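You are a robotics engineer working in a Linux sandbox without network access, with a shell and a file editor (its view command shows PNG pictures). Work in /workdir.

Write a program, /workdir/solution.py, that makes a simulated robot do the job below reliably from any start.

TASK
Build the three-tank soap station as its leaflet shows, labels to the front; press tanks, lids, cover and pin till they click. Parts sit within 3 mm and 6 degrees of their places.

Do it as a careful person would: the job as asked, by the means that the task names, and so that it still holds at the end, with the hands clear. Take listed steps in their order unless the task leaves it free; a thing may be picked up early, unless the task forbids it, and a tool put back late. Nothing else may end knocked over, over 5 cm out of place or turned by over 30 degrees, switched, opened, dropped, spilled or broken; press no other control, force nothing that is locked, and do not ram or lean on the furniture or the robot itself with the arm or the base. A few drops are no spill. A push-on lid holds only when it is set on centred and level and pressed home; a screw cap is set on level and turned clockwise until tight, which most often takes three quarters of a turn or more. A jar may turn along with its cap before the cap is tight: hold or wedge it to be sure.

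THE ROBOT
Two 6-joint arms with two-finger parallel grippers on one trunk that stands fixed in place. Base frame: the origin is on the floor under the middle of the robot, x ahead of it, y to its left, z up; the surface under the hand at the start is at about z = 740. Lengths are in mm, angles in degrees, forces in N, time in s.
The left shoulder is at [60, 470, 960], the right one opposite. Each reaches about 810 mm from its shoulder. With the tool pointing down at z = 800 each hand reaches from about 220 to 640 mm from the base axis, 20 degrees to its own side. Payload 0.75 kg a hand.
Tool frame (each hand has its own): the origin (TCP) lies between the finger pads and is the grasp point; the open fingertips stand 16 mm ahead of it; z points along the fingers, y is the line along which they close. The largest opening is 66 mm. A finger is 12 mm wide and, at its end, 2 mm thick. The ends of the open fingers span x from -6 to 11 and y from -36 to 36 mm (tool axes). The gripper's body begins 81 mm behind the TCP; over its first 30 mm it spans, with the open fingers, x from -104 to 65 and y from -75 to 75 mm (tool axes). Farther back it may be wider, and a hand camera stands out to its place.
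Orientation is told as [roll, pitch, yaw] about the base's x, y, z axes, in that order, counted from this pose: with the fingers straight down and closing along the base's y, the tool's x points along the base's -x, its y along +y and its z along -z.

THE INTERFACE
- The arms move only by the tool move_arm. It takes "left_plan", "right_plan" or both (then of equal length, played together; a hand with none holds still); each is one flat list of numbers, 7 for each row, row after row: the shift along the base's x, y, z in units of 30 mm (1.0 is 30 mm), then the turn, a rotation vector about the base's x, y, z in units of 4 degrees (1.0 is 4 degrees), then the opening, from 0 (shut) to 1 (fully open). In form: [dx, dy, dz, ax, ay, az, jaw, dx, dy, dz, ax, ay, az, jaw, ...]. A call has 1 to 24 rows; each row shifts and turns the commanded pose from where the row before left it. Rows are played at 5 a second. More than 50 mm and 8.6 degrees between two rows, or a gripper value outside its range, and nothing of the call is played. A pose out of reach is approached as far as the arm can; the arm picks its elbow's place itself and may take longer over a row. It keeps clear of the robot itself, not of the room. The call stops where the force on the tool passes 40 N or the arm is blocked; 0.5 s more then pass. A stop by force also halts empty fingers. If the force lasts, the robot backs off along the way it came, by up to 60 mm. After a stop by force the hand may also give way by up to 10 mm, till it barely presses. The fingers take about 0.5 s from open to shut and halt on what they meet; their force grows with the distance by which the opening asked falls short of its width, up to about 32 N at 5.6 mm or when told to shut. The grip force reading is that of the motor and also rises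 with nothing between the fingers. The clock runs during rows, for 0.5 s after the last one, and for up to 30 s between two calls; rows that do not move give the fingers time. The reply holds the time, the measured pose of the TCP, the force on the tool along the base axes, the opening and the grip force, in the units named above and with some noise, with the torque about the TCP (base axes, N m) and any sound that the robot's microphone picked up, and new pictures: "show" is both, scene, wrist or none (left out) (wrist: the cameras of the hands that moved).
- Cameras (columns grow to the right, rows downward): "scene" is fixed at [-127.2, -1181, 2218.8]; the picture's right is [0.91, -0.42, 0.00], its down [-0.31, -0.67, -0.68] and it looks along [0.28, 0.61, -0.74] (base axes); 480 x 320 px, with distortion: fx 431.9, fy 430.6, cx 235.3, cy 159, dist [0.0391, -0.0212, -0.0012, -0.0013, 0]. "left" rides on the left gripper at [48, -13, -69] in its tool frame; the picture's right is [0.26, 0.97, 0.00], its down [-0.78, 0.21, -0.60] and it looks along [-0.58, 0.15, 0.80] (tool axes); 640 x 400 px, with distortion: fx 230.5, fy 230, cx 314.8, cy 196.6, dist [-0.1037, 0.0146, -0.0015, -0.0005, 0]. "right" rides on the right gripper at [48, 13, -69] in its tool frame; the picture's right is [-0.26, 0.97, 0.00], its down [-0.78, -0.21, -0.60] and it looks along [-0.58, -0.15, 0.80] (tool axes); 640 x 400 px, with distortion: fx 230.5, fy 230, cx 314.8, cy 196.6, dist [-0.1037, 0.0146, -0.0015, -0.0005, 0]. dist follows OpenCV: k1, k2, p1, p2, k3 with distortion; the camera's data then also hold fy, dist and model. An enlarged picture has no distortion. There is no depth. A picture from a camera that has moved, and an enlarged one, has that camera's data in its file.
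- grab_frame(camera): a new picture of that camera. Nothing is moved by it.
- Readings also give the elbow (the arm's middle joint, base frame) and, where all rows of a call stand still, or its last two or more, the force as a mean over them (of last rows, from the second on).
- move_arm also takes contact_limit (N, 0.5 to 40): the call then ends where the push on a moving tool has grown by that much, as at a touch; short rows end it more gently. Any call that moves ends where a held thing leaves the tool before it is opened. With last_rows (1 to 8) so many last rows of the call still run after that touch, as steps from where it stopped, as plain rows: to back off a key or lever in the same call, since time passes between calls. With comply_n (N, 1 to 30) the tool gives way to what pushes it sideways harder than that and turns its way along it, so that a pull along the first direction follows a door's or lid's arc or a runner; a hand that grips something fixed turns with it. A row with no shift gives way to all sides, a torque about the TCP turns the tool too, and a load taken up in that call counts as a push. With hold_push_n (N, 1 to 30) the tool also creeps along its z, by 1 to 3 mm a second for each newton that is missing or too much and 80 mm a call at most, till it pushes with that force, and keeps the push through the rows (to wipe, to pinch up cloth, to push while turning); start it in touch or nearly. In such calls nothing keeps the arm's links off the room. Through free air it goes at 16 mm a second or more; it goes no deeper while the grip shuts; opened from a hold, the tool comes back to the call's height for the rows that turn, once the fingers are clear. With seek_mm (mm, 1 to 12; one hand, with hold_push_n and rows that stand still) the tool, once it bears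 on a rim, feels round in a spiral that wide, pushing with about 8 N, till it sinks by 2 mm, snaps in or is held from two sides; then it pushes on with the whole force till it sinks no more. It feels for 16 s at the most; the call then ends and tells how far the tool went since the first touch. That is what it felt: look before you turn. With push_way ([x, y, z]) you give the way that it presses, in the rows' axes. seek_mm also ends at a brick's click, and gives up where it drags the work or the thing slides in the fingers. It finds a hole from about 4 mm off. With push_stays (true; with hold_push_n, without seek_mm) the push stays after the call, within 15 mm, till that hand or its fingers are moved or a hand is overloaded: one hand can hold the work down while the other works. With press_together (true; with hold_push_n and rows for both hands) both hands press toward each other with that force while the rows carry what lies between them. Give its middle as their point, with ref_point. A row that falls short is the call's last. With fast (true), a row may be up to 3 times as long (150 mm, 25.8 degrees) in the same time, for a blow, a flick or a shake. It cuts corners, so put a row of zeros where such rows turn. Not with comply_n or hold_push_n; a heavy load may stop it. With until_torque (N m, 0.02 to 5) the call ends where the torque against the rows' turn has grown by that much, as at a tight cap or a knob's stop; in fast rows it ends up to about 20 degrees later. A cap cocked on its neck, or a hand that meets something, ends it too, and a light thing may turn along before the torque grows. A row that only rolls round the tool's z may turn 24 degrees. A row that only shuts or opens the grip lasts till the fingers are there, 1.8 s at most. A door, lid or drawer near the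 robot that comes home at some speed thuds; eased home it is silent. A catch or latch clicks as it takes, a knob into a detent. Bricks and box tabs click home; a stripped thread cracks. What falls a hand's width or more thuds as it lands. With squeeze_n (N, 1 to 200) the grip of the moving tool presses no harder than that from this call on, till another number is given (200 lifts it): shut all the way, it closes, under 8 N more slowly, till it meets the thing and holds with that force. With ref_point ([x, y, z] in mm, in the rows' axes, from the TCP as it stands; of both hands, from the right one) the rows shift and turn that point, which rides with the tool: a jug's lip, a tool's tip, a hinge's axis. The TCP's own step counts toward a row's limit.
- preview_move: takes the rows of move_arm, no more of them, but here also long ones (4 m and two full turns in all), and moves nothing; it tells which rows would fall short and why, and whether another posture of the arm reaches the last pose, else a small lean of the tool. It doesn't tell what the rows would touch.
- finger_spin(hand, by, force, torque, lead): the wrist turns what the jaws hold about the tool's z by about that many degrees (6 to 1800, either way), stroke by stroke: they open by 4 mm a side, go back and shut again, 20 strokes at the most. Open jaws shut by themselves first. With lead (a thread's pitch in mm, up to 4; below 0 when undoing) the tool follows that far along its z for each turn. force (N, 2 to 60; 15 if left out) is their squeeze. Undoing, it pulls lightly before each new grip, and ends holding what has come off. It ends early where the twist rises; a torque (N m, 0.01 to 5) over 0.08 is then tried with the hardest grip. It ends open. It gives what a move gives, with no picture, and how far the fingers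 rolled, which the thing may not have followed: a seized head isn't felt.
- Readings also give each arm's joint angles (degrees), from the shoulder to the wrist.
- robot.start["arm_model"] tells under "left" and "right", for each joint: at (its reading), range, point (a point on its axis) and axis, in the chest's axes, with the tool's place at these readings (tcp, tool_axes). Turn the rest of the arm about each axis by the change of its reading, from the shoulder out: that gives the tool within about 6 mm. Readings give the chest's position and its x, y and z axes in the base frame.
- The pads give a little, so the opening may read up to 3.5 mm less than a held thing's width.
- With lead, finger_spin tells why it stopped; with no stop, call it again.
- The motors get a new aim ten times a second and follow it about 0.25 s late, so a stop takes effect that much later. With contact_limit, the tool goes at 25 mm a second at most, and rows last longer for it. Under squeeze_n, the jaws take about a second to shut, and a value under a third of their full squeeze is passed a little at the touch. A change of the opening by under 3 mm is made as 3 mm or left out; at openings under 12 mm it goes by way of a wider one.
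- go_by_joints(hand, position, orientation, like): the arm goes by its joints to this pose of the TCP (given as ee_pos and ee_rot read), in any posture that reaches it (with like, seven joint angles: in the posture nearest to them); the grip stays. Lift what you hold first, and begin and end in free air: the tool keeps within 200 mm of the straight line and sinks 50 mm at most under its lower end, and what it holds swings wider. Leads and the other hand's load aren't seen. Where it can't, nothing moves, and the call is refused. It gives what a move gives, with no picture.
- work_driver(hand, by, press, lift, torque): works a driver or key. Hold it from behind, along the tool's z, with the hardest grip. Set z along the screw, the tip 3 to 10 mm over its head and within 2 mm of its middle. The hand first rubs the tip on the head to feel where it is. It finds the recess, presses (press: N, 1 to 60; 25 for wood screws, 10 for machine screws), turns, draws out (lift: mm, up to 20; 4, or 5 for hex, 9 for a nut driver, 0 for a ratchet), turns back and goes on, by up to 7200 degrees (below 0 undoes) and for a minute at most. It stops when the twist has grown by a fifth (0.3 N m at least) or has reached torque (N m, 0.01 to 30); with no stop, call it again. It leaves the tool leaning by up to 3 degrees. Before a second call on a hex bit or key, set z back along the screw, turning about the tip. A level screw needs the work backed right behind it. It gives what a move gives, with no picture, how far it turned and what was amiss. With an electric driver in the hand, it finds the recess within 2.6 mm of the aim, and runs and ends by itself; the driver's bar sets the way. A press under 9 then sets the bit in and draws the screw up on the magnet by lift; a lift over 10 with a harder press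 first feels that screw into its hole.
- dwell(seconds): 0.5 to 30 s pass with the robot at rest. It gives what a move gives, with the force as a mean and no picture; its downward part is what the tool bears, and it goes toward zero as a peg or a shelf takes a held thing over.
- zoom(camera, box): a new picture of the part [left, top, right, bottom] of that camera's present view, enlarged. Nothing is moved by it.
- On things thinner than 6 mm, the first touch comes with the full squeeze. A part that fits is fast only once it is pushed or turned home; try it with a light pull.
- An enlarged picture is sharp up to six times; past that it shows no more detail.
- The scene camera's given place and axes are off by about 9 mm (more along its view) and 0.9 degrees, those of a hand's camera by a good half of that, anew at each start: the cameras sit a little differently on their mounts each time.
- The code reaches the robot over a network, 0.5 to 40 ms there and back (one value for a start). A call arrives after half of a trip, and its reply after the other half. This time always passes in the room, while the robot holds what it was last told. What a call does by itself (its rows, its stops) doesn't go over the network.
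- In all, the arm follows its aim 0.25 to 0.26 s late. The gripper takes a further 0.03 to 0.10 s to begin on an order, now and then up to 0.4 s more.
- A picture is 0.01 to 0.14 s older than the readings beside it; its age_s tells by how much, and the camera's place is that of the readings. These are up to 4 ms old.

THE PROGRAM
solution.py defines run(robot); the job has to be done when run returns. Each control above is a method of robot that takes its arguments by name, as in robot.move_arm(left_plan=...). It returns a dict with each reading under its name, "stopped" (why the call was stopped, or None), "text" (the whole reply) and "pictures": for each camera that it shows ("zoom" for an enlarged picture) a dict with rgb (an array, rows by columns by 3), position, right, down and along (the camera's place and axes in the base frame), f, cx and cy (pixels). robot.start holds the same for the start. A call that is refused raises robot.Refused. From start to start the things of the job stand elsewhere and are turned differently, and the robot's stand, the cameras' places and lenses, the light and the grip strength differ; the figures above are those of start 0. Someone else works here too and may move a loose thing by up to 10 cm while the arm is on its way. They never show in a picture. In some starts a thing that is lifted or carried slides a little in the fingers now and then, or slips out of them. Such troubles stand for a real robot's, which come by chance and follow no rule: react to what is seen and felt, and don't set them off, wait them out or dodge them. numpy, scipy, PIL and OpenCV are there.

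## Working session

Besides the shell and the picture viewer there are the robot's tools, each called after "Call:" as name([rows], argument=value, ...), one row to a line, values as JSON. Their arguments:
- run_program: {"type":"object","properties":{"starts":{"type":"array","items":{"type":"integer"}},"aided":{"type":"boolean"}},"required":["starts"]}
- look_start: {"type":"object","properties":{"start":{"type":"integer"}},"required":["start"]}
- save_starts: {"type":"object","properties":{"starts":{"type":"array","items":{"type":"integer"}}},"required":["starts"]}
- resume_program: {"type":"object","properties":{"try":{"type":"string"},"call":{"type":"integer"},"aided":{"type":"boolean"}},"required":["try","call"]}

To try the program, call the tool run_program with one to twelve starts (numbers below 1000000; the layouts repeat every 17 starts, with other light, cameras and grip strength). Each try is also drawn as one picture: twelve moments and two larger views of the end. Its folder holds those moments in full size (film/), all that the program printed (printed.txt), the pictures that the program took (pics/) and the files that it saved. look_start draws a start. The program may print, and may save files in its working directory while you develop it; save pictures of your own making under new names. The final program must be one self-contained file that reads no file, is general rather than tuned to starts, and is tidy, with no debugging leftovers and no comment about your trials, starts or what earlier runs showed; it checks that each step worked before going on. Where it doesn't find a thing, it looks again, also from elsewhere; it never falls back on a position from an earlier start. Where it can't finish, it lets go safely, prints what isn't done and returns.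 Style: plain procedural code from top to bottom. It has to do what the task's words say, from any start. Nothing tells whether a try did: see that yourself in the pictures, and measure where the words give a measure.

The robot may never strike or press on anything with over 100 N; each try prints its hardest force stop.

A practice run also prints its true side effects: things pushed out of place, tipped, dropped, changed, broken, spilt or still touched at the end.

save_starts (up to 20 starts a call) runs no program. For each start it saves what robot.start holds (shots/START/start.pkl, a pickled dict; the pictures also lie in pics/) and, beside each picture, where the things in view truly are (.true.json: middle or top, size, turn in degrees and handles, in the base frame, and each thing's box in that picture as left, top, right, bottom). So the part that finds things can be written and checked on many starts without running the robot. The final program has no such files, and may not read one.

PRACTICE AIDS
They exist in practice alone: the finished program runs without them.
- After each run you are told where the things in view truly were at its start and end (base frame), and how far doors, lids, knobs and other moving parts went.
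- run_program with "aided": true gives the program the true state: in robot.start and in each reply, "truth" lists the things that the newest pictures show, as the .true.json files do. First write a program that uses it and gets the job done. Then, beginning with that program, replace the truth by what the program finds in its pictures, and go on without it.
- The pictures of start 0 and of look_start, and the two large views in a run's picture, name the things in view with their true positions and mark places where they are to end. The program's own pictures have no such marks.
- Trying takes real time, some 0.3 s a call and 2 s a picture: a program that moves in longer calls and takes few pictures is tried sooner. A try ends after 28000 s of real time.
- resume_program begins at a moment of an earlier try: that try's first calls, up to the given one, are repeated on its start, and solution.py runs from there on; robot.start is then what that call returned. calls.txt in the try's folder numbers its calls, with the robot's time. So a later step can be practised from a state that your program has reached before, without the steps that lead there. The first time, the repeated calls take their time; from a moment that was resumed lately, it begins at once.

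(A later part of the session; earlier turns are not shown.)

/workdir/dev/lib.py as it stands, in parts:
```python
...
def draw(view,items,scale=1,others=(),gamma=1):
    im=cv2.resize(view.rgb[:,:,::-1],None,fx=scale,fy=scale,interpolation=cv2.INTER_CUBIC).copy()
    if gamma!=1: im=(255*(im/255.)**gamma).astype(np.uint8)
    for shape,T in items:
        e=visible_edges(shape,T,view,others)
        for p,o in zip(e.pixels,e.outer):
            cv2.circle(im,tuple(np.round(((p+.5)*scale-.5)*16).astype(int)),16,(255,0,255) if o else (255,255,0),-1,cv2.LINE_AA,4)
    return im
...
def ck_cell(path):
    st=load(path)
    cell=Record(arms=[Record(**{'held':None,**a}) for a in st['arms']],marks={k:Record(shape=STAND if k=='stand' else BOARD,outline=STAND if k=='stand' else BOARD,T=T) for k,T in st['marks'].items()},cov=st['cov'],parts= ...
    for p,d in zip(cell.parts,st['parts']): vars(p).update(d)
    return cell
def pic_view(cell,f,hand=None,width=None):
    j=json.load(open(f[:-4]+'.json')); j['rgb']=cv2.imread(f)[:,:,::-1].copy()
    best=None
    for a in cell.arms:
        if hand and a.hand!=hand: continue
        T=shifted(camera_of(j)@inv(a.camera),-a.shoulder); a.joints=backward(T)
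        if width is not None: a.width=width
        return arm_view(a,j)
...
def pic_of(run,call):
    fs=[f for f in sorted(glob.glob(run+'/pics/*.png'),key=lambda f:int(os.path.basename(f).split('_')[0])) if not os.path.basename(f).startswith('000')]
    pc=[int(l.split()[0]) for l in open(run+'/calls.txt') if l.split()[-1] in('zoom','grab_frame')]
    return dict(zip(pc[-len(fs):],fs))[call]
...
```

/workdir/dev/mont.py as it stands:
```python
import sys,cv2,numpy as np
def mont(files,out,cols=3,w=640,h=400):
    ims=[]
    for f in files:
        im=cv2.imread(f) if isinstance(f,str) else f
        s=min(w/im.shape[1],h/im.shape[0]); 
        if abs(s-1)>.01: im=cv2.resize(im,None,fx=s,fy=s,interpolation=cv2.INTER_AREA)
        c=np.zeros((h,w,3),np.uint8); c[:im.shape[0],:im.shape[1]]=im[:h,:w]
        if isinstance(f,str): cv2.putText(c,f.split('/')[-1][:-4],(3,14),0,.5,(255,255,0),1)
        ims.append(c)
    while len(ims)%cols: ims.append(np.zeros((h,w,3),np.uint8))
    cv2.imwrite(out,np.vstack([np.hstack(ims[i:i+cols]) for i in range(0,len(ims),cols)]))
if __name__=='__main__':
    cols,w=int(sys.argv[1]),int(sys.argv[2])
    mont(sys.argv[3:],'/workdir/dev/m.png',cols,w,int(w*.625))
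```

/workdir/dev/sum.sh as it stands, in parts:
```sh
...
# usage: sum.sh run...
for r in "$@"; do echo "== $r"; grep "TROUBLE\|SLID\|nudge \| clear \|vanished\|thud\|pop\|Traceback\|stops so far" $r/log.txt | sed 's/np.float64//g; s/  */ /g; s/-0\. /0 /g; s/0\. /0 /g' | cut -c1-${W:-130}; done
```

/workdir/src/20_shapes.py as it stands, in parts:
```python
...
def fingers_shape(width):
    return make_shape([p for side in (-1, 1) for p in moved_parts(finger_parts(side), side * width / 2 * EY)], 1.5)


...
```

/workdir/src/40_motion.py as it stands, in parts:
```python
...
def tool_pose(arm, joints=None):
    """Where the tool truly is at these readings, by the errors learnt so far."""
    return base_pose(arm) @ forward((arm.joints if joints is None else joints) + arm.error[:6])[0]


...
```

```bash
cd /workdir && cat src/30_vision.py src/40_motion.py
```

```text
# ----------------------------------------------------------------------------
# Pictures, and fitting a shape's edges to them
# ----------------------------------------------------------------------------

def camera_of(picture):
    u, _, vt = np.linalg.svd(np.array([picture["right"], picture["down"], picture["along"]]).T)
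    return pose(picture["position"], u @ vt)


def make_view(picture, T, cast, fingers):
    """A picture without distortion, with its camera's pose and colour cast, and the fingers before it."""
    rgb, f = np.asarray(picture["rgb"]), picture["f"]
    K = np.array([[f, 0, picture["cx"]], [0, picture.get("fy", f), picture["cy"]], [0, 0, 1.0]])
    if picture.get("dist") is not None:
        maps = cv2.initUndistortRectifyMap(K, np.array(picture["dist"], float), None, K,
                                           rgb.shape[1::-1], cv2.CV_32FC1)
        rgb = cv2.remap(rgb, *maps, cv2.INTER_CUBIC, borderMode=cv2.BORDER_REPLICATE)
    return Record(rgb=rgb, K=K, T=T, cast=cast, fingers=fingers, size=np.array(rgb.shape[1::-1]), cache={})


def halved(view, times=1):
    for _ in range(times):
        if "half" not in view.cache:
            rgb = cv2.pyrDown(view.rgb)
            view.cache["half"] = Record(rgb=rgb, K=view.K * [[0.5], [0.5], [1]], cast=view.cast, fingers=view.fingers,
                                        size=np.array(rgb.shape[1::-1]), cache={})
        view.cache["half"].T, view = view.T, view.cache["half"]
    return view


def project(view, points):
    p = (points - view.T[:3, 3]) @ view.T[:3, :3]
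    return p[..., :2] / np.maximum(p[..., 2:], 1.0) * view.K[[0, 1], [0, 1]] + view.K[:2, 2], p[..., 2]


def rays(view, pixels):
    flat = (np.asarray(pixels, float) - view.K[:2, 2]) / view.K[[0, 1], [0, 1]]
    return np.concatenate([flat, np.ones_like(flat[..., :1])], -1) @ view.T[:3, :3].T


def in_picture(view, pixels, depth, margin=4):
    return (depth > 15) & np.all((pixels > margin) & (pixels < view.size - 1 - margin), -1)


def gradients(image, blur):
    image = cv2.GaussianBlur(image.astype(np.float32), (0, 0), blur)
    return [cv2.Sobel(image, cv2.CV_32F, *d, scale=1 / 8).reshape(*image.shape[:2], -1) for d in ((1, 0), (0, 1))]


def brightness_gradients(view):
    if "light" not in view.cache:
        view.cache["light"] = gradients(100 * np.log(view.rgb + np.float32(40)), 1.0)
    return view.cache["light"]


def chroma(rgb):
    """Red and blue against green, as logarithms."""
    light = np.log(cv2.GaussianBlur(rgb.astype(np.float32), (0, 0), 1.0) + 8)
    return light[..., ::2] - light[..., 1:2]


def colour_map(view, colour):
    """How plainly each pixel has a colour, from 0 to 1."""
    if colour not in view.cache:
        red, blue = np.moveaxis(chroma(view.rgb) - np.float32(view.cast), -1, 0)
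        lead = {"green": lambda: np.minimum(-red - 0.03, -blue + 0.02) / 0.15,
                "blue": lambda: np.minimum(-red - 0.04, blue) / 0.13,
                "red": lambda: (red + 1.1 * blue - 0.1) / 0.3,
                "orange": lambda: np.minimum(red + 0.1 * blue - 0.2, -blue - 0.3) / 0.17,
                "amber": lambda: np.minimum(((red - blue) * (view.rgb[..., 1] / np.float32(160) + 0.4) - 0.38) / 0.22,
                                            (red + 0.3 * blue + 0.02) / 0.08),
                "grey": lambda: (0.16 - np.hypot(red, blue)) / 0.09}[colour]()
        view.cache[colour] = np.clip(lead, 0, 1)
    return view.cache[colour]


def colour_gradients(view, colour):
    if ("slope", colour) not in view.cache:
        view.cache["slope", colour] = gradients(colour_map(view, colour), 1.3)
    return view.cache["slope", colour]


def behind(view, points, others):
    """Which points the fingers or other things hide from the camera."""
    eye, hidden = view.T[:3, 3], np.zeros(len(points), bool)
    for shape, T in [(finger, view.T @ T) for finger, T in view.fingers] + list(others):
        lines, middle = points - eye, apply(T, shape.centre) - eye
        share = np.clip(lines @ middle / np.sum(lines * lines, 1), 0, 1)
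        near = (np.linalg.norm(lines * share[:, None] - middle, axis=1) < shape.radius) & ~hidden
        if near.any():
            back = inv(T)
            hidden[near] = ray_hits(shape, apply(back, eye), apply(back, points[near]))
    return hidden


def visible_edges(shape, T, view, others=()):
    """The shape's edge samples that the view shows: where, which way, and whether on its outline."""
    eye = apply(inv(T), view.T[:3, 3])
    sight = unit(eye - shape.points)
    front1, front2 = np.sum(shape.n1 * sight, 1) > 0, np.sum(shape.n2 * sight, 1) > 0
    rim = front1 != front2
    index = np.flatnonzero((rim | (front1 & ~shape.smooth)) & in_picture(view, *project(view, apply(T, shape.points))))
    sight, rim, points, tangent = sight[index], rim[index], shape.points[index], shape.tangent[index]
    n1, n2, bevel = shape.n1[index], shape.n2[index], shape.bevel[index, None]
    across = np.cross(tangent, sight)
    lengthwise = np.linalg.norm(across, axis=1) < 0.15
    across = unit(across) * np.where(np.sum(across * (n1 + n2), 1) < 0, -1, 1)[:, None]
    hidden = lengthwise | ray_hits(shape, eye, points + 0.5 * sight + 0.15 * unit(n1 + n2))
    outer = rim & ~ray_hits(shape, eye, points + 0.7 * across, far=9.0)
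    points = points + bevel * (np.where(rim[:, None], across, unit(n1 + n2)) - n1 - n2)
    world = apply(T, points)
    keep = ~hidden & ~behind(view, world + 1.5 * sight @ T[:3, :3].T, others)
    world, across = world[keep], across[keep] @ T[:3, :3].T
    pixels, depth = project(view, world)
    way = unit(project(view, world + 0.1 * tangent[keep] @ T[:3, :3].T)[0] - pixels)
    normal = np.c_[-way[:, 1], way[:, 0]]
    normal *= np.where(np.sum(normal * (project(view, world + 0.1 * across)[0] - pixels), 1) < 0, -1, 1)[:, None]
    return Record(index=index[keep], points=points[keep], pixels=pixels, depth=depth, normal=normal,
                  outer=outer[keep], view=view)


def sample_gradient(grads, edges, reach):
    """The gradient across and along each edge, on a line of pixels across it."""
    n, offsets = edges.normal[:, None], np.arange(-reach, reach + 1)[None, :, None]
    way = np.stack([-n[..., 1], n[..., 0]], -1)
    total = 0
    for side in (-1.5, 0, 1.5):
        at = (edges.pixels[:, None] + offsets * n + side * way).astype(np.float32)
        total = total + np.array([cv2.remap(g, at, None, cv2.INTER_LINEAR).reshape(*at.shape[:2], -1) for g in grads]) / 3
    return total[0] * n[..., :1] + total[1] * n[..., 1:], total[0] * way[..., :1] + total[1] * way[..., 1:]


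def edge_candidates(edges, reach, colour, count=4):
    """The best few picture edges near each sample: offsets (px) and merits (0 to 1)."""
    across, along = sample_gradient(brightness_gradients(edges.view), edges, reach)
    strength = np.linalg.norm(across, axis=-1)
    merit = np.maximum(strength - 1.5 * np.linalg.norm(along, axis=-1) - 0.4, 0)
    merit = merit / (merit + 1.5)
    if colour:
        fall = -sample_gradient(colour_gradients(edges.view, colour), edges, reach)[0][..., 0]
        fall = np.maximum(fall, 0)
        merit = np.where(edges.outer[:, None], merit * (0.15 + fall / (fall + 0.04)), merit * 0.5)
    left, middle, right = strength[:, :-2], strength[:, 1:-1], strength[:, 2:]
    merit = np.where((middle > left) & (middle >= right), merit[:, 1:-1], 0)
    offset = np.arange(1 - reach, reach) + np.clip(0.5 * (left - right) / np.minimum(left - 2 * middle + right, -1e-6), -.5, .5)
    best = np.argsort(-merit, axis=1)[:, :count]
    return np.take_along_axis(offset, best, 1), np.take_along_axis(merit, best, 1)


def pixel_slopes(edges, world, origin):
    """How each sample moves across its edge (px) with a step of the pose."""
    view = edges.view
    p = (world - view.T[:3, 3]) @ view.T[:3, :3]
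    n = edges.normal * view.K[[0, 1], [0, 1]] / p[:, 2:]
    g = np.c_[n, -np.sum(n * p[:, :2], 1) / p[:, 2]] @ view.T[:3, :3].T
    return np.c_[g, np.cross(world - origin, g) * DEG]


def match_edges(edges, world, sigma):
    """Each sample's likeliest picture edge: its offset from the sample and a robust weight."""
    moved = np.sum((project(edges.view, world)[0] - edges.pixels) * edges.normal, 1)
    miss = edges.offsets - moved[:, None]
    weight = edges.merits / (1 + (miss / sigma) ** 2) ** 2
    best = np.argmax(weight, 1)[:, None]
    return np.take_along_axis(miss, best, 1)[:, 0], np.take_along_axis(weight, best, 1)[:, 0]


def pull_of_edges(sets, T, sigma, slop):
    """The normal equations that draw the samples onto their picture edges, and how much of them match."""
    H, g, total = np.zeros((6, 6)), np.zeros(6), 0.0
    for edges in sets:
        world = apply(T, edges.points)
        miss, weight = match_edges(edges, world, sigma)
        J = pixel_slopes(edges, world, T[:3, 3])
        noise = max(0.5, sigma / 3) ** 2 + (slop * edges.view.K[0, 0] / edges.depth) ** 2
        share = weight * min(1.0, 60 / len(weight)) / noise
        H, g, total = H + J.T @ (J * share[:, None]), g + J.T @ (share * miss), total + weight.sum()
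    return H, g, total


def fit_pose(shape, T, views, prior, colour=None, others=(), reaches=(12, 6, 4), anchor=None):
    """Refines a pose on the views' edges, held toward the anchor by the prior's information.
    The score is that of the closest match; the pose then allows for the shape's slop."""
    anchor = T if anchor is None else anchor
    result = Record(T=T, matched=T, info=np.zeros((6, 6)), score=0.0, count=0, worth=0.0)
    for reach in reaches:
        sets = [e for e in (visible_edges(shape, T, v, others) for v in views) if len(e.index) > 3]
        count = sum(len(e.index) for e in sets)
        if count < 12:
            return result
        for edges in sets:
            edges.offsets, edges.merits = edge_candidates(edges, reach + 1, colour)
        for sigma in np.array([0.6, 0.45, 0.3, 0.25]) * reach:
            H, g, _ = pull_of_edges(sets, T, sigma, 0.0)
            T = stepped(T, np.linalg.solve(H + prior, g + prior @ step_between(T, anchor)))
    H, g, total = pull_of_edges(sets, T, sigma, shape.slop)
    chance = sum(np.sum(np.where(edges.outer | (colour is None), 0.24, 0.12)) for edges in sets)
    return Record(T=stepped(T, np.linalg.solve(H + prior, g + prior @ step_between(T, anchor))), matched=T, info=H,
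                  score=total / count, count=count, worth=total - chance)


def edge_maps(view, spread, colour=None):
    """For each direction, how near each pixel is to an edge (or to the colour's outline) facing that way."""
    key = ("maps", spread, colour)
    if key not in view.cache:
        gx, gy = colour_gradients(view, colour) if colour else brightness_gradients(view)
        gx, gy, maps = gx.mean(-1), gy.mean(-1), []
        disc = cv2.getStructuringElement(cv2.MORPH_ELLIPSE, (2 * spread + 1,) * 2)
        for a in np.arange(16 if colour else 8) * np.pi / 8:
            c, s = np.float32(np.cos(a)), np.float32(np.sin(a))
            across, along = cv2.blur(gx * c + gy * s, (3, 3)), cv2.blur(np.abs(gy * c - gx * s), (3, 3))
            merit = np.maximum((-30 * across - 30 * along if colour else np.abs(across) - 1.5 * along) - 0.3, 0)
            near = cv2.GaussianBlur(cv2.dilate(merit / (merit + 1.5), disc), (0, 0), 0.7 * spread)
            maps.append(np.uint8(255 * near + 0.5))
        view.cache[key] = np.array(maps)
    return view.cache[key]


def score_steps(edges, T, steps, spread, colour=None, most=250):
    """How well the edges would lie on the picture after each of many steps of the pose."""
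    use = np.flatnonzero(edges.outer) if colour else np.arange(len(edges.index))
    if len(use) < 8:
        return np.zeros(len(steps))
    use = use[::len(use) // most + 1]
    turns = Rotation.from_rotvec(steps[:, 3:] * DEG).as_matrix()
    world = (edges.points[use] @ T[:3, :3].T) @ turns.transpose(0, 2, 1) + (T[:3, 3] + steps[:, :3])[:, None]
    pixels, depth = project(edges.view, world)
    seen = in_picture(edges.view, pixels, depth)
    x, y = np.moveaxis(np.where(seen[..., None], pixels + 0.5, 0).astype(int), -1, 0)
    maps = edge_maps(edges.view, spread, colour)
    direction = np.round(np.arctan2(edges.normal[use, 1], edges.normal[use, 0]) * 8 / np.pi).astype(int) % len(maps)
    return np.where(seen, maps[direction, y, x] / 255, 0.15).mean(1)


def best_steps(shape, T, view, steps, spread, colour, others, count):
    """The poses after the best few of the steps that differ in the picture."""
    scores = score_steps(visible_edges(shape, T, view, others), T, steps, spread, colour)
    corners, found = shape.corners[::len(shape.corners) // 12 + 1], []
    for i in np.argsort(-scores)[:150]:
        guess = stepped(T, steps[i])
        pixels = project(view, apply(guess, corners))[0]
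        if all(np.median(np.linalg.norm(pixels - p, axis=1)) > 1.5 * spread for _, p in found):
            found.append((guess, pixels))
            if len(found) == count:
                break
    return [guess for guess, _ in found]


def search_pose(shape, T, view, cov, colour=None, others=(), tries=3, samples=1500):
    """A few likely poses round T, by random steps that narrow on the best."""
    rng, root = np.random.default_rng(1), np.linalg.cholesky(cov).T
    poses = best_steps(shape, T, view, rng.normal(size=(samples, 6)) @ root, 6, colour, others, tries)
    for k, spread in enumerate((6, 4, 2)):
        steps = rng.normal(size=(500, 6)) @ root * rng.random((500, 1)) * 0.4 / 2 ** k
        scores = [score_steps(visible_edges(shape, guess, view, others), guess, steps, spread, colour) for guess in poses]
        poses = [stepped(guess, steps[np.argsort(-score)[:4]].mean(0)) for guess, score in zip(poses, scores)]
    return poses


def coarseness(shape, T, cov, view):
    """How often to halve a view till the doubt of the pose spans a few pixels only."""
    depth = max(project(view, apply(T, shape.centre))[1], 40)
    doubt = np.sqrt(np.diag(cov)[:3].max() + np.diag(cov)[3:].max() * (0.7 * shape.radius * DEG) ** 2)
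    scale = view.K[0, 0] / depth
    return int(np.clip(min(np.log2(doubt * scale / 4), np.log2(shape.radius * scale / 22)), 0, 3))


def locate(shape, T, cov, views, colour=None, others=(), tries=2, samples=1500):
    """The best fit of a shape that is thought to be at T, with that covariance, in views from one place."""
    prior, fits = np.linalg.inv(cov), []
    coarse = coarseness(shape, T, cov, views[0])
    for guess in [T] + search_pose(shape, T, halved(views[0], coarse), cov, colour, others, tries, samples):
        steps = [halved(views[0], k) for k in range(coarse, 0, -1)]
        if len(views) > 1:
            closer = int(np.log2(views[-1].K[0, 0] / views[0].K[0, 0]))
            steps += [views[0]] + [halved(views[-1], k) for k in range(closer - 1, 0, -1)]
        for view in steps:
            guess = fit_pose(shape, guess, [view], prior, colour, others, (6, 4), T).matched
        fit = fit_pose(shape, guess, views, prior, colour, others, (7, 4) if steps else (9, 6, 4), T)
        step = step_between(T, fit.T)
        fit.merit, fit.cov = fit.score - 0.003 * step @ prior @ step, np.linalg.inv(fit.info + prior)
        fits.append(fit)
    return max(fits, key=lambda fit: fit.merit)


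# ----------------------------------------------------------------------------
# Moving an arm. The joints lag their aim by sag and friction, which are learnt
# on the way; the aim is kept by counting the rows
# ----------------------------------------------------------------------------

FULL_WIDTH = 66.0
TOUCH = 16.0                                                  # N; less may be the joints' friction
FRICTION = np.array([0.22, 0.85, 0.55, 0.3, 0.3, 0.3])        # degrees
STIFFNESS = np.array([3.5, 3.1, 6.5, 0.9, 2.0, 0.3])          # N m per degree


class Trouble(Exception):
    """A step did not go as planned."""


def make_arm(start, hand):
    shoulder = np.array(start["arm_model"][hand]["point"][1]) + [0, 0, round(start["chest position"][2])]
    joints = read_joints(start, hand, shoulder)
    side = 1 if hand == "left" else -1
    return Record(hand=hand, side=side, shoulder=shoulder, joints=joints, parked=np.array([12.0 * side, -25, 105, 0, 85, 0]),
                  aim=forward(joints)[0], lag=np.outer(FRICTION, (0, 1, 0)), lean=np.zeros(6),
                  lag_cov=np.array([np.diag([0.3, 0.1 * f, 1.0]) for f in FRICTION]),
                  lens=start["pictures"][hand], camera=inv(read_pose(start, hand)) @ camera_of(start["pictures"][hand]),
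                  cast=np.median(chroma(start["pictures"][hand]["rgb"]), axis=(0, 1)), error=np.zeros(18),
                  opening=FULL_WIDTH, width=FULL_WIDTH, held=None, way_back=[])


def take_readings(cell, reply):
    cell.heard, cell.reply = cell.heard + reply["text"], reply
    if "heard" in reply["text"] or reply["stopped"]: note("HEARD", [l for l in reply["text"].split("\n") if not l.startswith(("left", "right", "chest", "time_s"))], reply["stopped"])
    for arm in cell.arms:
        arm.joints = read_joints(reply, arm.hand, arm.shoulder)
        arm.width = reply[arm.hand + "_width"]


def force_on(cell, arm):
    return np.linalg.norm(cell.reply[arm.hand + "_contact_force"])


def base_pose(arm):
    return stepped(pose(arm.shoulder), arm.error[6:12])


def tool_pose(arm, joints=None):
    """Where the tool truly is at these readings, by the errors learnt so far."""
    return base_pose(arm) @ forward((arm.joints if joints is None else joints) + arm.error[:6])[0]


def joints_for(arm, T):
    return backward(inv(base_pose(arm)) @ T) - arm.error[:6]


def lag_terms(arm, joints):
    """What each joint's lag is made of: a constant, friction against its last move, and the lever of the weight."""
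    T, places, axes = forward(joints)
    return np.c_[np.ones(6), arm.lean, np.cross(axes, apply(T, -100 * EZ) - places)[:, 2] / 400]


def learn_lag(arm, travel):
    """One Kalman step for each joint that was last driven one way."""
    seen, terms = backward(arm.aim) - arm.joints, lag_terms(arm, arm.joints)
    note("   lag", arm.hand, *np.round(np.r_[travel, arm.joints, seen, arm.lean], 2))
    arm.lag_cov += np.diag([0.003 + 0.001 * travel, 0.0001 + 0.00005 * travel, 0.0001 * travel])
    for j in np.flatnonzero(arm.lean):
        h, P = terms[j], arm.lag_cov[j]
        gain = P @ h / (h @ P @ h + 0.1 ** 2)
        arm.lag[j] += gain * np.clip(seen[j] - h @ arm.lag[j], -1.5, 1.5)
        arm.lag_cov[j] = P - np.outer(gain, h @ P)
    arm.lag[:, 1] = np.clip(arm.lag[:, 1], 0.3 * FRICTION, 2.5 * FRICTION)


def aim_by_joints(cell, arm, joints):
    """Sends the arm to a posture by its joints, which also tells for sure what its aim is."""
    aim = forward(np.clip(joints, AIM_LOW, AIM_HIGH))[0]
    angles = Rotation.from_matrix(aim[:3, :3] @ np.diag([-1.0, 1, -1])).as_euler("xyz", degrees=True)
    with contextlib.suppress(cell.robot.Refused):
        take_readings(cell, cell.robot.go_by_joints(
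            hand=arm.hand, position=(aim[:3, 3] + arm.shoulder).tolist(), orientation=angles.tolist(),
            like=np.insert(joints * MIRROR[arm.hand], 2, 0).tolist()))
        arm.aim = aim


def aim_anew(cell, arm):
    """Aims the arm at where it stands, after a move that was cut short."""
    arm.aim, arm.lean = forward(arm.joints)[0], np.zeros(6)
    aim_by_joints(cell, arm, arm.joints + np.sum(arm.lag * lag_terms(arm, arm.joints), 1))


def send_aims(cell, arm, aims):
    """Plays tool poses as rows. Returns why the robot stopped, if it did."""
    poses = [arm.aim]
    for aim in aims:
        step = step_between(poses[-1], aim)
        count = int(max(np.linalg.norm(step[:3]) / 48, np.linalg.norm(step[3:]) / 8.3)) + 1
        poses += list(stepped(poses[-1], np.outer(np.arange(1, count + 1) / count, step)))
    poses = np.array(poses)
    rows = np.c_[step_between(poses[:-1], poses[1:]) / [30, 30, 30, 4, 4, 4], np.full(len(poses) - 1, arm.opening / FULL_WIDTH)]
    for first in range(0, len(rows), 24):
        reply = cell.robot.move_arm(**{arm.hand + "_plan": rows[first:first + 24].ravel().tolist()})
        take_readings(cell, reply)
        if reply["stopped"]:
            aim_anew(cell, arm)
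            return reply["stopped"]
        arm.aim = poses[min(first + 24, len(rows))]
    return None


def drive(cell, arm, path, torque=None):
    """Moves through joint angles, one a row: through free air, or else with a torque on top to press with."""
    start, reached, aims = arm.joints, arm.joints, []
    for joints in path:
        arm.lean = np.sign(joints - reached) * (np.abs(joints - reached) > 0.04)
        reached = np.where(arm.lean, joints, reached)
        aims.append(joints + np.sum(arm.lag * lag_terms(arm, joints), 1) + (0 if torque is None else torque / STIFFNESS))
    if stopped := send_aims(cell, arm, forward(np.clip(aims, AIM_LOW, AIM_HIGH))[0]):
        raise Trouble(f"the {arm.hand} arm stopped: {stopped}")
    if torque is None:
        note("   drive", len(path), step_between(forward(path[-1])[0], forward(arm.joints)[0])[:3], cell.reply[arm.hand + "_contact_force"], (10 * (path[-1] - start)).round().astype(int), (100 * (arm.joints - path[-1])).round().astype(int), (100 * arm.lag[:, 1]).round().astype(int))
        if force_on(cell, arm) > 28 or np.abs(arm.joints - path[-1]).max() > 4:
            aim_anew(cell, arm)
            raise Trouble(f"the {arm.hand} arm is held up")
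        if force_on(cell, arm) < TOUCH:
            learn_lag(arm, np.abs(arm.joints - start).max())


def relax(cell, arm):
    """Takes the push off the tool, leaving it where it is."""
    drive(cell, arm, [arm.joints], np.zeros(6))


def joint_path(start, end, speed=1.0):
    """Rows from one posture to another, slowing toward the end."""
    poses = forward(np.linspace(start, end, 9))[0]
    distance, angle = gap(poses[:-1], poses[1:])
    count = int(max(distance.max() / 36, angle.max() / 7) * 8 / speed) + 1
    shares = np.r_[np.arange(1, count), count - 0.4, count - 0.1, count] / count
    return start + np.outer(shares, end - start)


def torque_for(arm, force):
    return jacobian(arm.joints)[:3].T @ force / (1000 * DEG)


def move_tool(cell, arm, end, step=8.0):
    path = line_path(arm, end, step)
    if joint_room(path).min() < -5 or np.abs(np.diff(np.vstack([arm.joints, path]), axis=0)).max() > 25:
        raise Trouble(f"the {arm.hand} arm cannot go straight there")
    drive(cell, arm, path)


def settle(cell, arm, T, within, tries=4):
    """Corrects the tool's pose till it is off by less than so many mm and degrees, or touches something."""
    for _ in range(tries):
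        if max(gap(tool_pose(arm), T)) < within or force_on(cell, arm) > TOUCH:
            break
        move_tool(cell, arm, T, 4.0)


def set_jaw(cell, arm, opening):
    arm.opening = opening
    if stopped := send_aims(cell, arm, [arm.aim, arm.aim]):
        raise Trouble(f"the {arm.hand} hand stopped: {stopped}")


def line_path(arm, end, step=8.0):
    start = tool_pose(arm)
    distance, angle = gap(start, end)
    count = int(max(distance / step, angle * 4 / step)) + 1
    return joints_for(arm, stepped(start, np.outer(np.arange(1, count + 1) / count, step_between(start, end))))
```

View /workdir/dev/m.png

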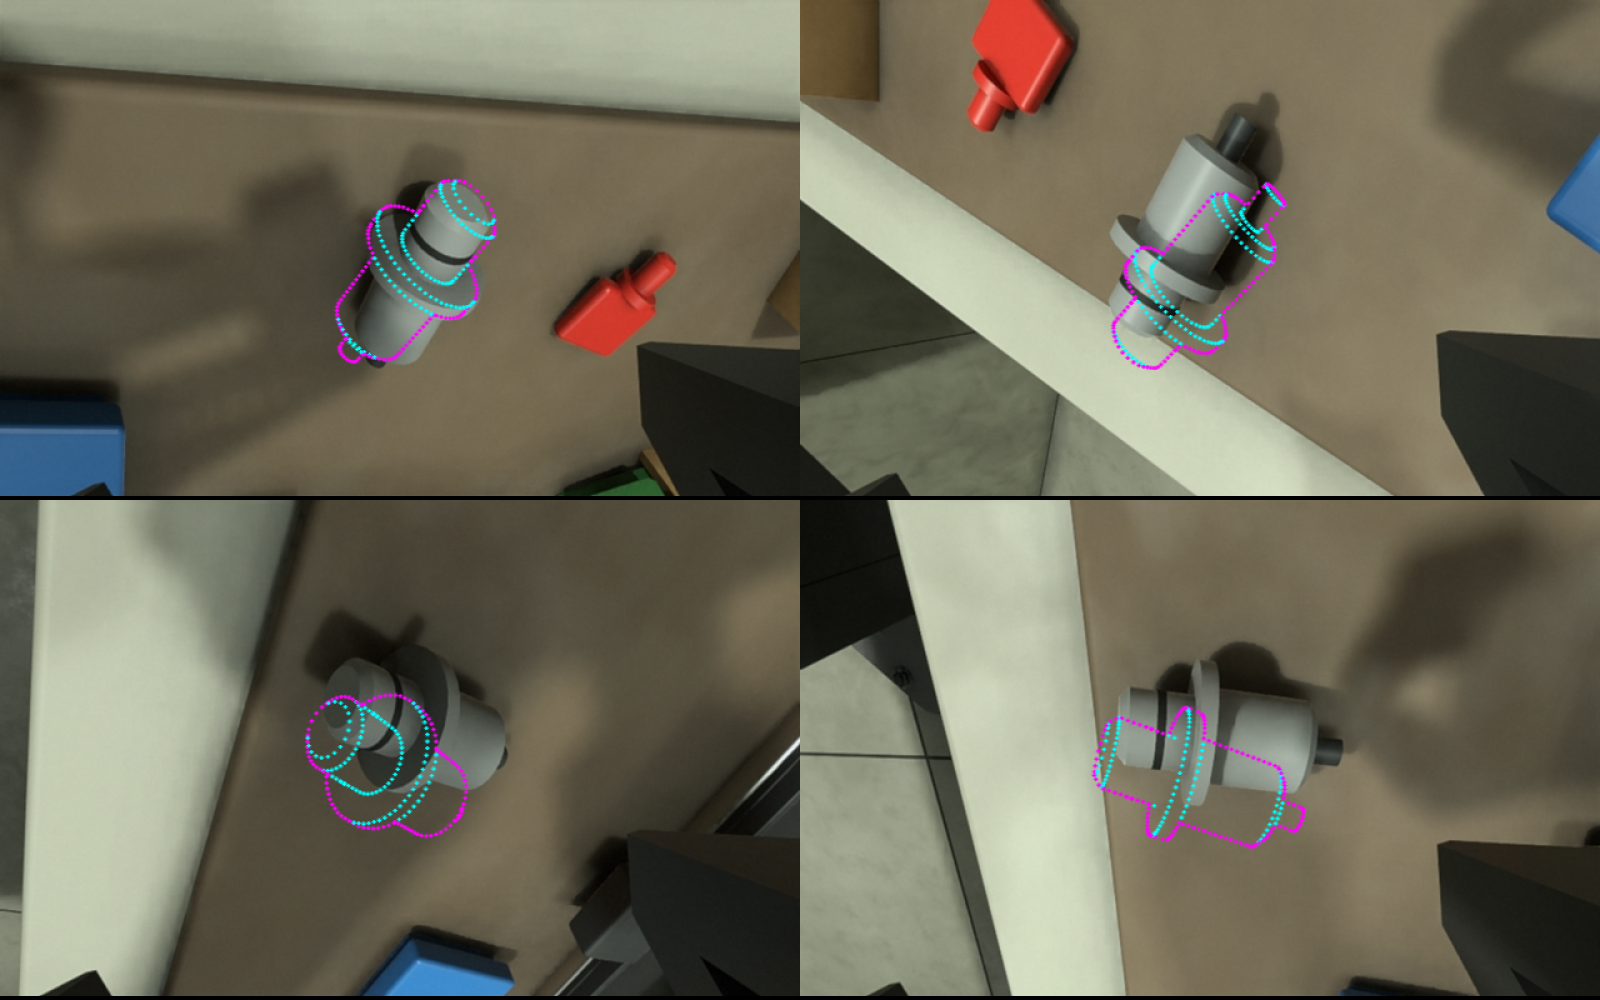

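```bash
cd /workdir && cat src/45_calib.py dev/dbg.py dev/t_work.py; grep -n " stand right\| board right" runs/029_start31/log.txt | awk -F: '{print $2}' | awk '$1<350' | sed 's/np.float64//g; s/  */ /g; s/-0\. /0 /g; s/0\. /0 /g' | cut -c1-120 | tail -42
```

```text
# ----------------------------------------------------------------------------
# Learning the robot's errors while it works: one Kalman filter over each arm's
# joint offsets, base and camera mount, and the places of stand and board
# ----------------------------------------------------------------------------

ARM_DOUBT = (0.7, 0.7, 1, 2.5, 2.5, 2.5, 4, 4, 5, 0.4, 0.4, 0.4, 4, 4, 4, 0.35, 0.35, 0.35)
ARM_DRIFT = (0.01, 0.02, 0.02, 0.03, 0.03, 0.03, 0.1, 0.1, 0.1, 0, 0, 0, 0, 0, 0, 0, 0, 0)
UNMODELLED = covariance(0.3, 0.3, 0.3, 0.06, 0.06, 0.06)
ARM_SLOTS = {"left": slice(0, 18), "right": slice(18, 36)}
MARK_SLOTS = {"stand": slice(36, 39), "board": slice(39, 42)}
ON_PLANE = np.eye(6)[:, [0, 1, 5]]


def camera_pose(arm, joints, error=None):
    error = arm.error if error is None else error
    return (stepped(pose(arm.shoulder), error[..., 6:12]) @ forward(joints + error[..., :6])[0]
            @ stepped(arm.camera, error[..., 12:]))


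def arm_view(arm, picture):
    arm.joints = joints_near(arm.joints, shifted(camera_of(picture) @ inv(arm.camera), -arm.shoulder))
    fingers = finger_blockers(inv(stepped(arm.camera, arm.error[12:])), arm.width)
    view = make_view(picture, camera_pose(arm, arm.joints), arm.cast, fingers)
    view.arm, view.joints = arm, arm.joints
    return view


def refresh(views):
    for view in views:
        view.T = camera_pose(view.arm, view.joints)


def photograph(cell, arm):
    return arm_view(arm, cell.robot.grab_frame(camera=arm.hand)["pictures"][arm.hand])


def close_up(cell, arm, points, narrowest=110):
    """An enlarged view round some points, or none where they are not in the picture."""
    lens, local = arm.lens, apply(inv(camera_pose(arm, arm.joints)), points)
    flat = np.clip(local[:, :2] / np.maximum(local[:, 2:], 10), -1.6, 1.6)
    r2 = np.sum(flat ** 2, 1, keepdims=True)
    pixels = flat * (1 + lens["dist"][0] * r2 + lens["dist"][1] * r2 ** 2) * lens["f"] + [lens["cx"], lens["cy"]]
    size = np.array(np.shape(lens["rgb"])[1::-1])
    low, high = np.clip(pixels.min(0), 0, size), np.clip(pixels.max(0), 0, size)
    if np.any(high - low < 3):
        return []
    extent = size * np.clip(np.max((high - low + 24) / size), narrowest / size[0], 0.8)
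    corner = np.clip((low + high - extent) / 2, 0, size - extent)
    reply = cell.robot.zoom(camera=arm.hand, box=np.r_[corner, corner + extent].astype(int).tolist())
    return [arm_view(arm, reply["pictures"]["zoom"])]


def sensitivity(view, T, on_tool=False):
    """How a thing at T would seem to shift with each of the filter's values."""
    arm, H = view.arm, np.zeros((6, 42))
    errors = arm.error + 0.01 * np.eye(18)
    H[:, ARM_SLOTS[arm.hand]] = step_between(T, view.T @ inv(camera_pose(arm, view.joints, errors)) @ T).T / 0.01
    if on_tool:
        H[:, ARM_SLOTS[arm.hand]][:, :12] = 0
    return H


def move_mark(cell, name, T):
    """Corrects a mark's pose; the stand takes the fitted parts along, the board the loose ones."""
    change, cell.marks[name].T = T @ inv(cell.marks[name].T), T
    for part in cell.parts:
        if part.T is not None and part.fitted == (name == "stand"):
            part.T = change @ part.T


def learn(cell, H, cov, T, fit):
    gain = cell.cov @ H.T @ np.linalg.inv(cov)
    change = gain @ step_between(T, fit.T)
    cell.cov = cell.cov - gain @ (cov - fit.cov) @ gain.T
    cell.cov = (cell.cov + cell.cov.T) / 2
    for arm in cell.arms:
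        arm.error = arm.error + change[ARM_SLOTS[arm.hand]]
    for name, slot in MARK_SLOTS.items():
        move_mark(cell, name, stepped(cell.marks[name].T, ON_PLANE @ change[slot]))


def doubt_mark(cell, name, shift, angle):
    slot = MARK_SLOTS[name]
    cell.cov[slot, slot] += covariance(shift, shift, angle)


def sight_fingers(cell, views):
    """Learns from the open fingers how the camera sits on the hand."""
    refresh(views)
    arm = views[0].arm
    T = tool_pose(arm, views[0].joints)
    H = sensitivity(views[0], T, on_tool=True)
    cov = H @ cell.cov @ H.T + covariance(0.15, 0.15, 0.15, 0.15, 0.15, 0.15)
    bare = [Record(**{**vars(view), "fingers": [], "cache": {}}) for view in views]
    fit = locate(fingers_shape(arm.width), T, cov, bare, tries=4)
    if fit.score > 0.35:
        learn(cell, H, cov, T, fit)
    return fit.score > 0.35


def sight_mark(cell, name, views, others, least=0.35):
    """Learns from the stand or the board where the camera truly is. Gives its pose as these views show it."""
    refresh(views)
    mark, slot = cell.marks[name], ARM_SLOTS[views[0].arm.hand]
    cell.cov[slot, slot] += covariance(*ARM_DRIFT)
    H = sensitivity(views[0], mark.T)
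    H[:, MARK_SLOTS[name]] = ON_PLANE
    cov = H @ cell.cov @ H.T + UNMODELLED
    lost = np.trace(cov[:3, :3]) > 5 ** 2
    fit = locate(mark.outline, mark.T, cov, views, others=others, tries=4 if lost else 1, samples=5000 if lost else 500)
    note(name, views[0].arm.hand, round(fit.score, 2), fit.count, step_between(mark.T, fit.T), np.sqrt(np.diag(cov)))
    if fit.score < least or fit.count < 60:
        return None
    from_camera = inv(views[0].T) @ fit.T
    learn(cell, H, cov, mark.T, fit)
    refresh(views)
    return views[0].T @ from_camera
LOG=open('log.txt','w'); CALLS=[0]
def note(*a): print(CALLS[0],*[np.round(x,2) if isinstance(x,(float,list)) and not (isinstance(x,list) and (not x or isinstance(x[0],(str,tuple)))) else x for x in a],file=LOG,flush=True)
def pack(views): return [Record(jpg=cv2.imencode('.png',v.rgb)[1],K=v.K,hand=v.arm.hand,joints=v.joints,size=v.size,width=v.arm.width) for v in views]
class Counted:
    def __init__(s,r): s.r=r; s.start=r.start; s.Refused=r.Refused
    def __getattr__(s,n):
        def f(**k):
            CALLS[0]+=1; r=getattr(s.r,n)(**k)
            if n in('zoom','grab_frame'): TRUTH[0]=r.get('truth')
            return r
        return f
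def checkpoint(cell,tag):
    st=dict(calls=CALLS[0],arms=[{k:v for k,v in vars(a).items() if k!='held'} for a in cell.arms],marks={k:m.T for k,m in cell.marks.items()},cov=cell.cov,parts=[{k:v for k,v in vars(p).items() if k not in('kind','shape')} for p in cell.parts])
    pickle.dump(st,open('ck_%04d.pkl'%CALLS[0],'wb')); note('CHECKPOINT',tag)
def restore(robot,path):
    st=pickle.load(open(path,'rb')); CALLS[0]=st['calls']
    cell=Record(robot=robot,arms=[Record(**{'held':None,'way_back':[],**a}) for a in st['arms']],marks={k:Record(shape=STAND if k=='stand' else BOARD,outline=STAND if k=='stand' else BOARD,T=T) for k,T in st['marks'].items()},cov=st['cov'],parts=make_parts(),heard='')
    for p,d in zip(cell.parts,st['parts']): vars(p).update(d)
    for p in cell.parts:
        if p.fitted and 'done' not in st['parts'][0]: p.done=True; p.T=cell.marks['stand'].T@nearest_seat(p,inv(cell.marks['stand'].T)@p.T)
    for p,q in zip(cell.parts,make_parts()): p.seat=q.seat
    outline_station(cell)
    return cell
TRUTH=[None]
def note_truth(cell,part,T):
    th=TRUTH[0]
    if not th: return
    c=apply(T,part.shape.centre); name='pump unit' if part.kind is PUMP else part.name
    m=[t for t in th if t['name']==name]
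    if not m: return
    t=min(m,key=lambda t:np.linalg.norm(c-t['centre']))
    s=[t for t in th if t['name']=='tank stand']
    if s: TRUTH.append(np.array(s[0]['centre'])-[0,0,100])
    off=cell.marks['stand'].T[:3,3]-TRUTH[-1] if len(TRUTH)>1 else 0
    yaw=np.arctan2(T[1,1],T[0,1])/DEG-180
    note('  truth',part.name,c-t['centre']-off,'tilt',round(tilt_of(T),1),t['tilt'],'yaw',round((yaw-t['yaw']+90)%180-90,1),'off',off)
import traceback,time
_run,_wake=run,wake
def run(robot):
    global wake,find_kit
    robot=Counted(robot); box=[]
    if RESUME:
        wake=lambda r:box.append(restore(r,RESUME)) or box[0]; find_kit=lambda cell:None
    else: wake=lambda r:box.append(_wake(r)) or box[0]
    try: _run(robot)
    except Exception as e:
        print('END',e); note(traceback.format_exc())
    checkpoint(box[0],'end'); print('calls',CALLS[0],'cpu',round(time.process_time()),'t',box[0].reply['time_s'])
8 stand right 0.49 1091 [-0.7 -2.1 0.4 -0.1 -0.3 -0.4] [4.1 4.8 3.3 0.3 0.6 0.9]
8 board right 0.4 527 [-0.6 -0.7 0.2 0 0 -0.2] [1.6 1.9 0.9 0.2 0.3 0.3]
12 stand right 0.48 373 [-1.4 8.5 3.9 0.4 -0.4 0.4] [1.8 1.5 1.2 0.2 0.2 0.2]
12 board right 0.45 290 [-0.8 0.7 0.8 0 -0.2 -0.2] [0.9 0.8 0.7 0.1 0.2 0.1]
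15 stand right 0.33 551 [15.5 3.7 0.7 -0.7 -1.8 -0.5] [2.2 1.5 1.6 0.2 0.3 0.2]
15 board right 0.37 718 [12.6 5.9 5.3 -0.5 -1.5 -0.3] [2.2 1.6 1.7 0.2 0.3 0.1]
19 stand right 0.0 0 [0 0 0 0 0 0.] [1.4 1.9 2.7 0.3 0.3 0.2]
19 board right 0.27 323 [ -3.7 -6. -10.3 -1. 0.2 0.1] [1.6 1.9 2.7 0.3 0.3 0.2]
23 stand right 0.38 244 [ 0.8 -4. -2. -0.2 -0.5 0.2] [1.5 1.4 1.8 0.2 0.3 0.2]
23 board right 0.28 751 [ 0.2 -3. -0.8 -0.1 -0.3 0.5] [0.8 0.8 0.9 0.2 0.2 0.1]
27 stand right 0.48 877 [ 3.6 -0.5 2.3 -0.1 -0.4 -0.4] [1.5 1.3 1.4 0.2 0.2 0.2]
27 board right 0.31 798 [ 0.9 -0.4 0.2 0 0 -0.4] [0.7 0.7 0.6 0.1 0.1 0.1]
267 stand right 0.41 478 [ 2.1 4.4 -3.4 0 0.3 0.3] [1. 0.9 1.1 0.1 0.2 0.2]
267 board right 0.72 153 [-0.8 0.4 -0.4 -0.1 0 0.2] [0.6 0.6 0.5 0.1 0.1 0.1]
289 stand right 0.39 482 [ 0.5 0.8 -0.5 0 0 0.1] [0.6 0.6 0.5 0.1 0.1 0.1]
289 board right 0.73 152 [-0.4 0.3 0.3 -0.1 -0.1 0 ] [0.5 0.5 0.5 0.1 0.1 0.1]
311 stand right 0.45 1233 [-1.9 -2.5 -1.7 -0.1 0.1 -0.1] [0.6 0.7 0.5 0.1 0.1 0.1]
311 board right 0.68 191 [ 0 -0.2 -0.1 0 0 0 ] [0.5 0.6 0.5 0.1 0.1 0.1]
314 stand right 0.25 1256 [ 2.1 0 1.2 0.1 -0.1 -0.1] [0.8 0.7 0.7 0.1 0.1 0.1]
314 board right 0.43 385 [ 2.5 -0.7 0.1 0 -0.2 -0.2] [0.8 0.7 0.7 0.1 0.1 0.1]
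318 stand right 0.2 1235 [ 0.4 0 0 0 0 -0.1] [0.7 0.8 0.6 0.1 0.1 0.1]
318 board right 0.46 375 [ 2.3 -1.9 0.2 -0.3 -0.2 -0.3] [0.7 0.8 0.7 0.1 0.1 0.1]
327 stand right 0.45 1230 [-2.2 -1.2 -2. -0.1 0.1 -0.1] [0.6 0.7 0.6 0.1 0.1 0.1]
327 board right 0.66 197 [-0.8 0.5 0 0 0 0.1] [0.5 0.6 0.5 0.1 0.1 0.1]
330 stand right 0.27 1363 [ 2.8 -2.1 -0.4 0 0 -0.3] [0.7 0.6 0.6 0.1 0.1 0.1]
330 board right 0.48 208 [ 3.1 0.2 0.6 0.2 -0.2 0.1] [0.7 0.6 0.7 0.1 0.1 0.1]
334 stand right 0.4 1290 [ 1.2 -1.5 0.9 0 0 -0.3] [0.7 0.7 0.6 0.1 0.1 0.1]
334 board right 0.39 318 [-0.7 -1. -1.3 -0.3 0.2 -0.2] [0.5 0.6 0.5 0.1 0.1 0.1]
347 stand right 0.43 1368 [-0.7 0.4 0 0 0 0 ] [0.5 0.6 0.6 0.1 0.1 0.1]
347 board right 0.65 199 [-0.4 0.9 1.1 0.1 0 0 ] [0.5 0.6 0.5 0.1 0.1 0.1]
```

```bash
cd /workdir && export OMP_NUM_THREADS=1 OPENBLAS_NUM_THREADS=1 && cat > /tmp/a.py <<'E'
exec(open('/workdir/dev/lib.py').read())
run='runs/029_start31'
cell=ck_cell(run+'/ck_0294.pkl')
for a in cell.arms: print(a.hand,a.error)
import glob
for r in sorted(glob.glob('runs/029_*')):
    c=ck_cell(sorted(glob.glob(r+'/ck_*'))[2])
    for a in c.arms: print(r,a.hand,a.error.round(1))
ims=[]
os.system("head -30 %s/calls.txt | awk '{printf \"%%s:%%s \", $1,$NF}'"%run)
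v=pic_view(cell,run+'/pics/000_right.png','right',66.0)
vs=[v]+[pic_view(cell,pic_of(run,c),'right',66.0) for c in (9,20)]+[pic_view(cell,pic_of(run,268),'right',26.0)]
for v,w in zip(vs,(66,66,66,26)):
    v.fingers=[]
    ims.append(draw(v,[(fingers_shape(w),tool_pose(v.arm,v.joints))],gamma=.6))
mont(ims,'/workdir/dev/m.png',2,800,500)
E
python3 /tmp/a.py
```

```text
1:go_by_joints 2:go_by_joints 3:move_arm 4:move_arm 5:grab_frame 6:move_arm 7:move_arm 8:grab_frame 9:zoom 10:move_arm 11:move_arm 12:grab_frame 13:move_arm 14:move_arm 15:grab_frame 16:move_arm 17:move_arm 18:move_arm 19:grab_frame 20:zoom 21:move_arm 22:move_arm 23:grab_frame 24:move_arm 25:move_arm 26:move_arm 27:grab_frame 28:move_arm 29:move_arm 30:move_arm left [ 0.91  0.28  0.01 -2.79  1.9  -1.61  0.62 -0.84 -0.88 -0.14 -0.42  0.25  2.96 -0.63 -6.95 -0.34 -0.11  0.02]
right [-0.88  1.03 -0.93  2.38  0.1   2.3  -0.99 -0.79 -9.49  0.66  0.31 -0.31 -1.28  0.05 -3.32 -0.55 -0.98 -0.69]
runs/029_start27 left [ 0.6 -0.1 -0.3 -2.4  2.8  5.8  2.3  0.  -2.2 -0.3  0.1  0.2  2.  -4.  -0.2 -0.7 -0.3 -0.5]
runs/029_start27 right [ 1.1  0.  -0.2 -3.7 -0.1  1.1 -2.7  0.2 -0.2 -0.3  0.1  0.4 -1.7 -0.9 -3.7 -0.1 -0.6  0.1]
runs/029_start28 left [-0.3  0.1  0.2  0.8 -1.3  0.9 -2.2  1.2 -0.6  0.1 -0.3 -0.1 -5.9  1.2  5.6  0.1 -0.2  0.2]
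runs/029_start28 right [-0.8 -0.  -0.1  3.5  1.1 -2.8  2.4 -1.2  0.3  0.4  0.2 -0.3 -5.   1.2  1.1 -0.2  0.  -0.1]
runs/029_start29 left [  0.4  -0.2  -0.3  -2.3   2.5   5.1  -0.2   1.   -2.9  -0.2   0.1   0.1 -17.8   2.3   9.2  -0.1   0.3  -0. ]
runs/029_start29 right [ 0.   0.4  0.2  0.1  2.2 -1.6  0.4 -0.3  0.8  0.1 -0.4  0.  -0.4 -1.6 -2.1 -0.   0.1  0.3]
runs/029_start30 left [-0.4 -0.1  0.   3.5  2.6  0.1 -4.8  1.1 -0.7  0.2 -0.2 -0.1  1.6  3.4 -4.1 -0.3 -0.1 -0.1]
runs/029_start30 right [-0.5  0.2  0.3  5.3  1.3  0.1  5.2 -0.9 -0.5  0.3 -0.5 -0.2 -4.7  0.6 11.5  0.3 -0.4  0.3]
runs/029_start31 left [ 1.   0.2  0.1 -2.8  2.  -1.8  0.3 -1.  -0.6 -0.1 -0.4  0.3  2.9 -0.5 -6.9 -0.3 -0.1  0. ]
runs/029_start31 right [ -0.9   1.4  -1.5   2.4   0.3   1.7  -0.6   0.2 -10.6   0.6   0.4  -0.3  -1.2   0.2  -3.4  -0.5  -0.9  -0.7]
runs/029_start32 left [-0.2  0.  -0.3 -0.4 -1.7 -0.4 -1.6 -1.2 -0.  -0.   0.3 -0.1 -2.8 -1.7  1.2 -0.2  0.2  0.4]
runs/029_start32 right [-0.1  0.2  0.1 -0.8  1.  -0.8  1.2  1.6 -0.3  0.1 -0.3 -0.1  1.8 -5.7  3.1  0.1  0.5  0.2]
```

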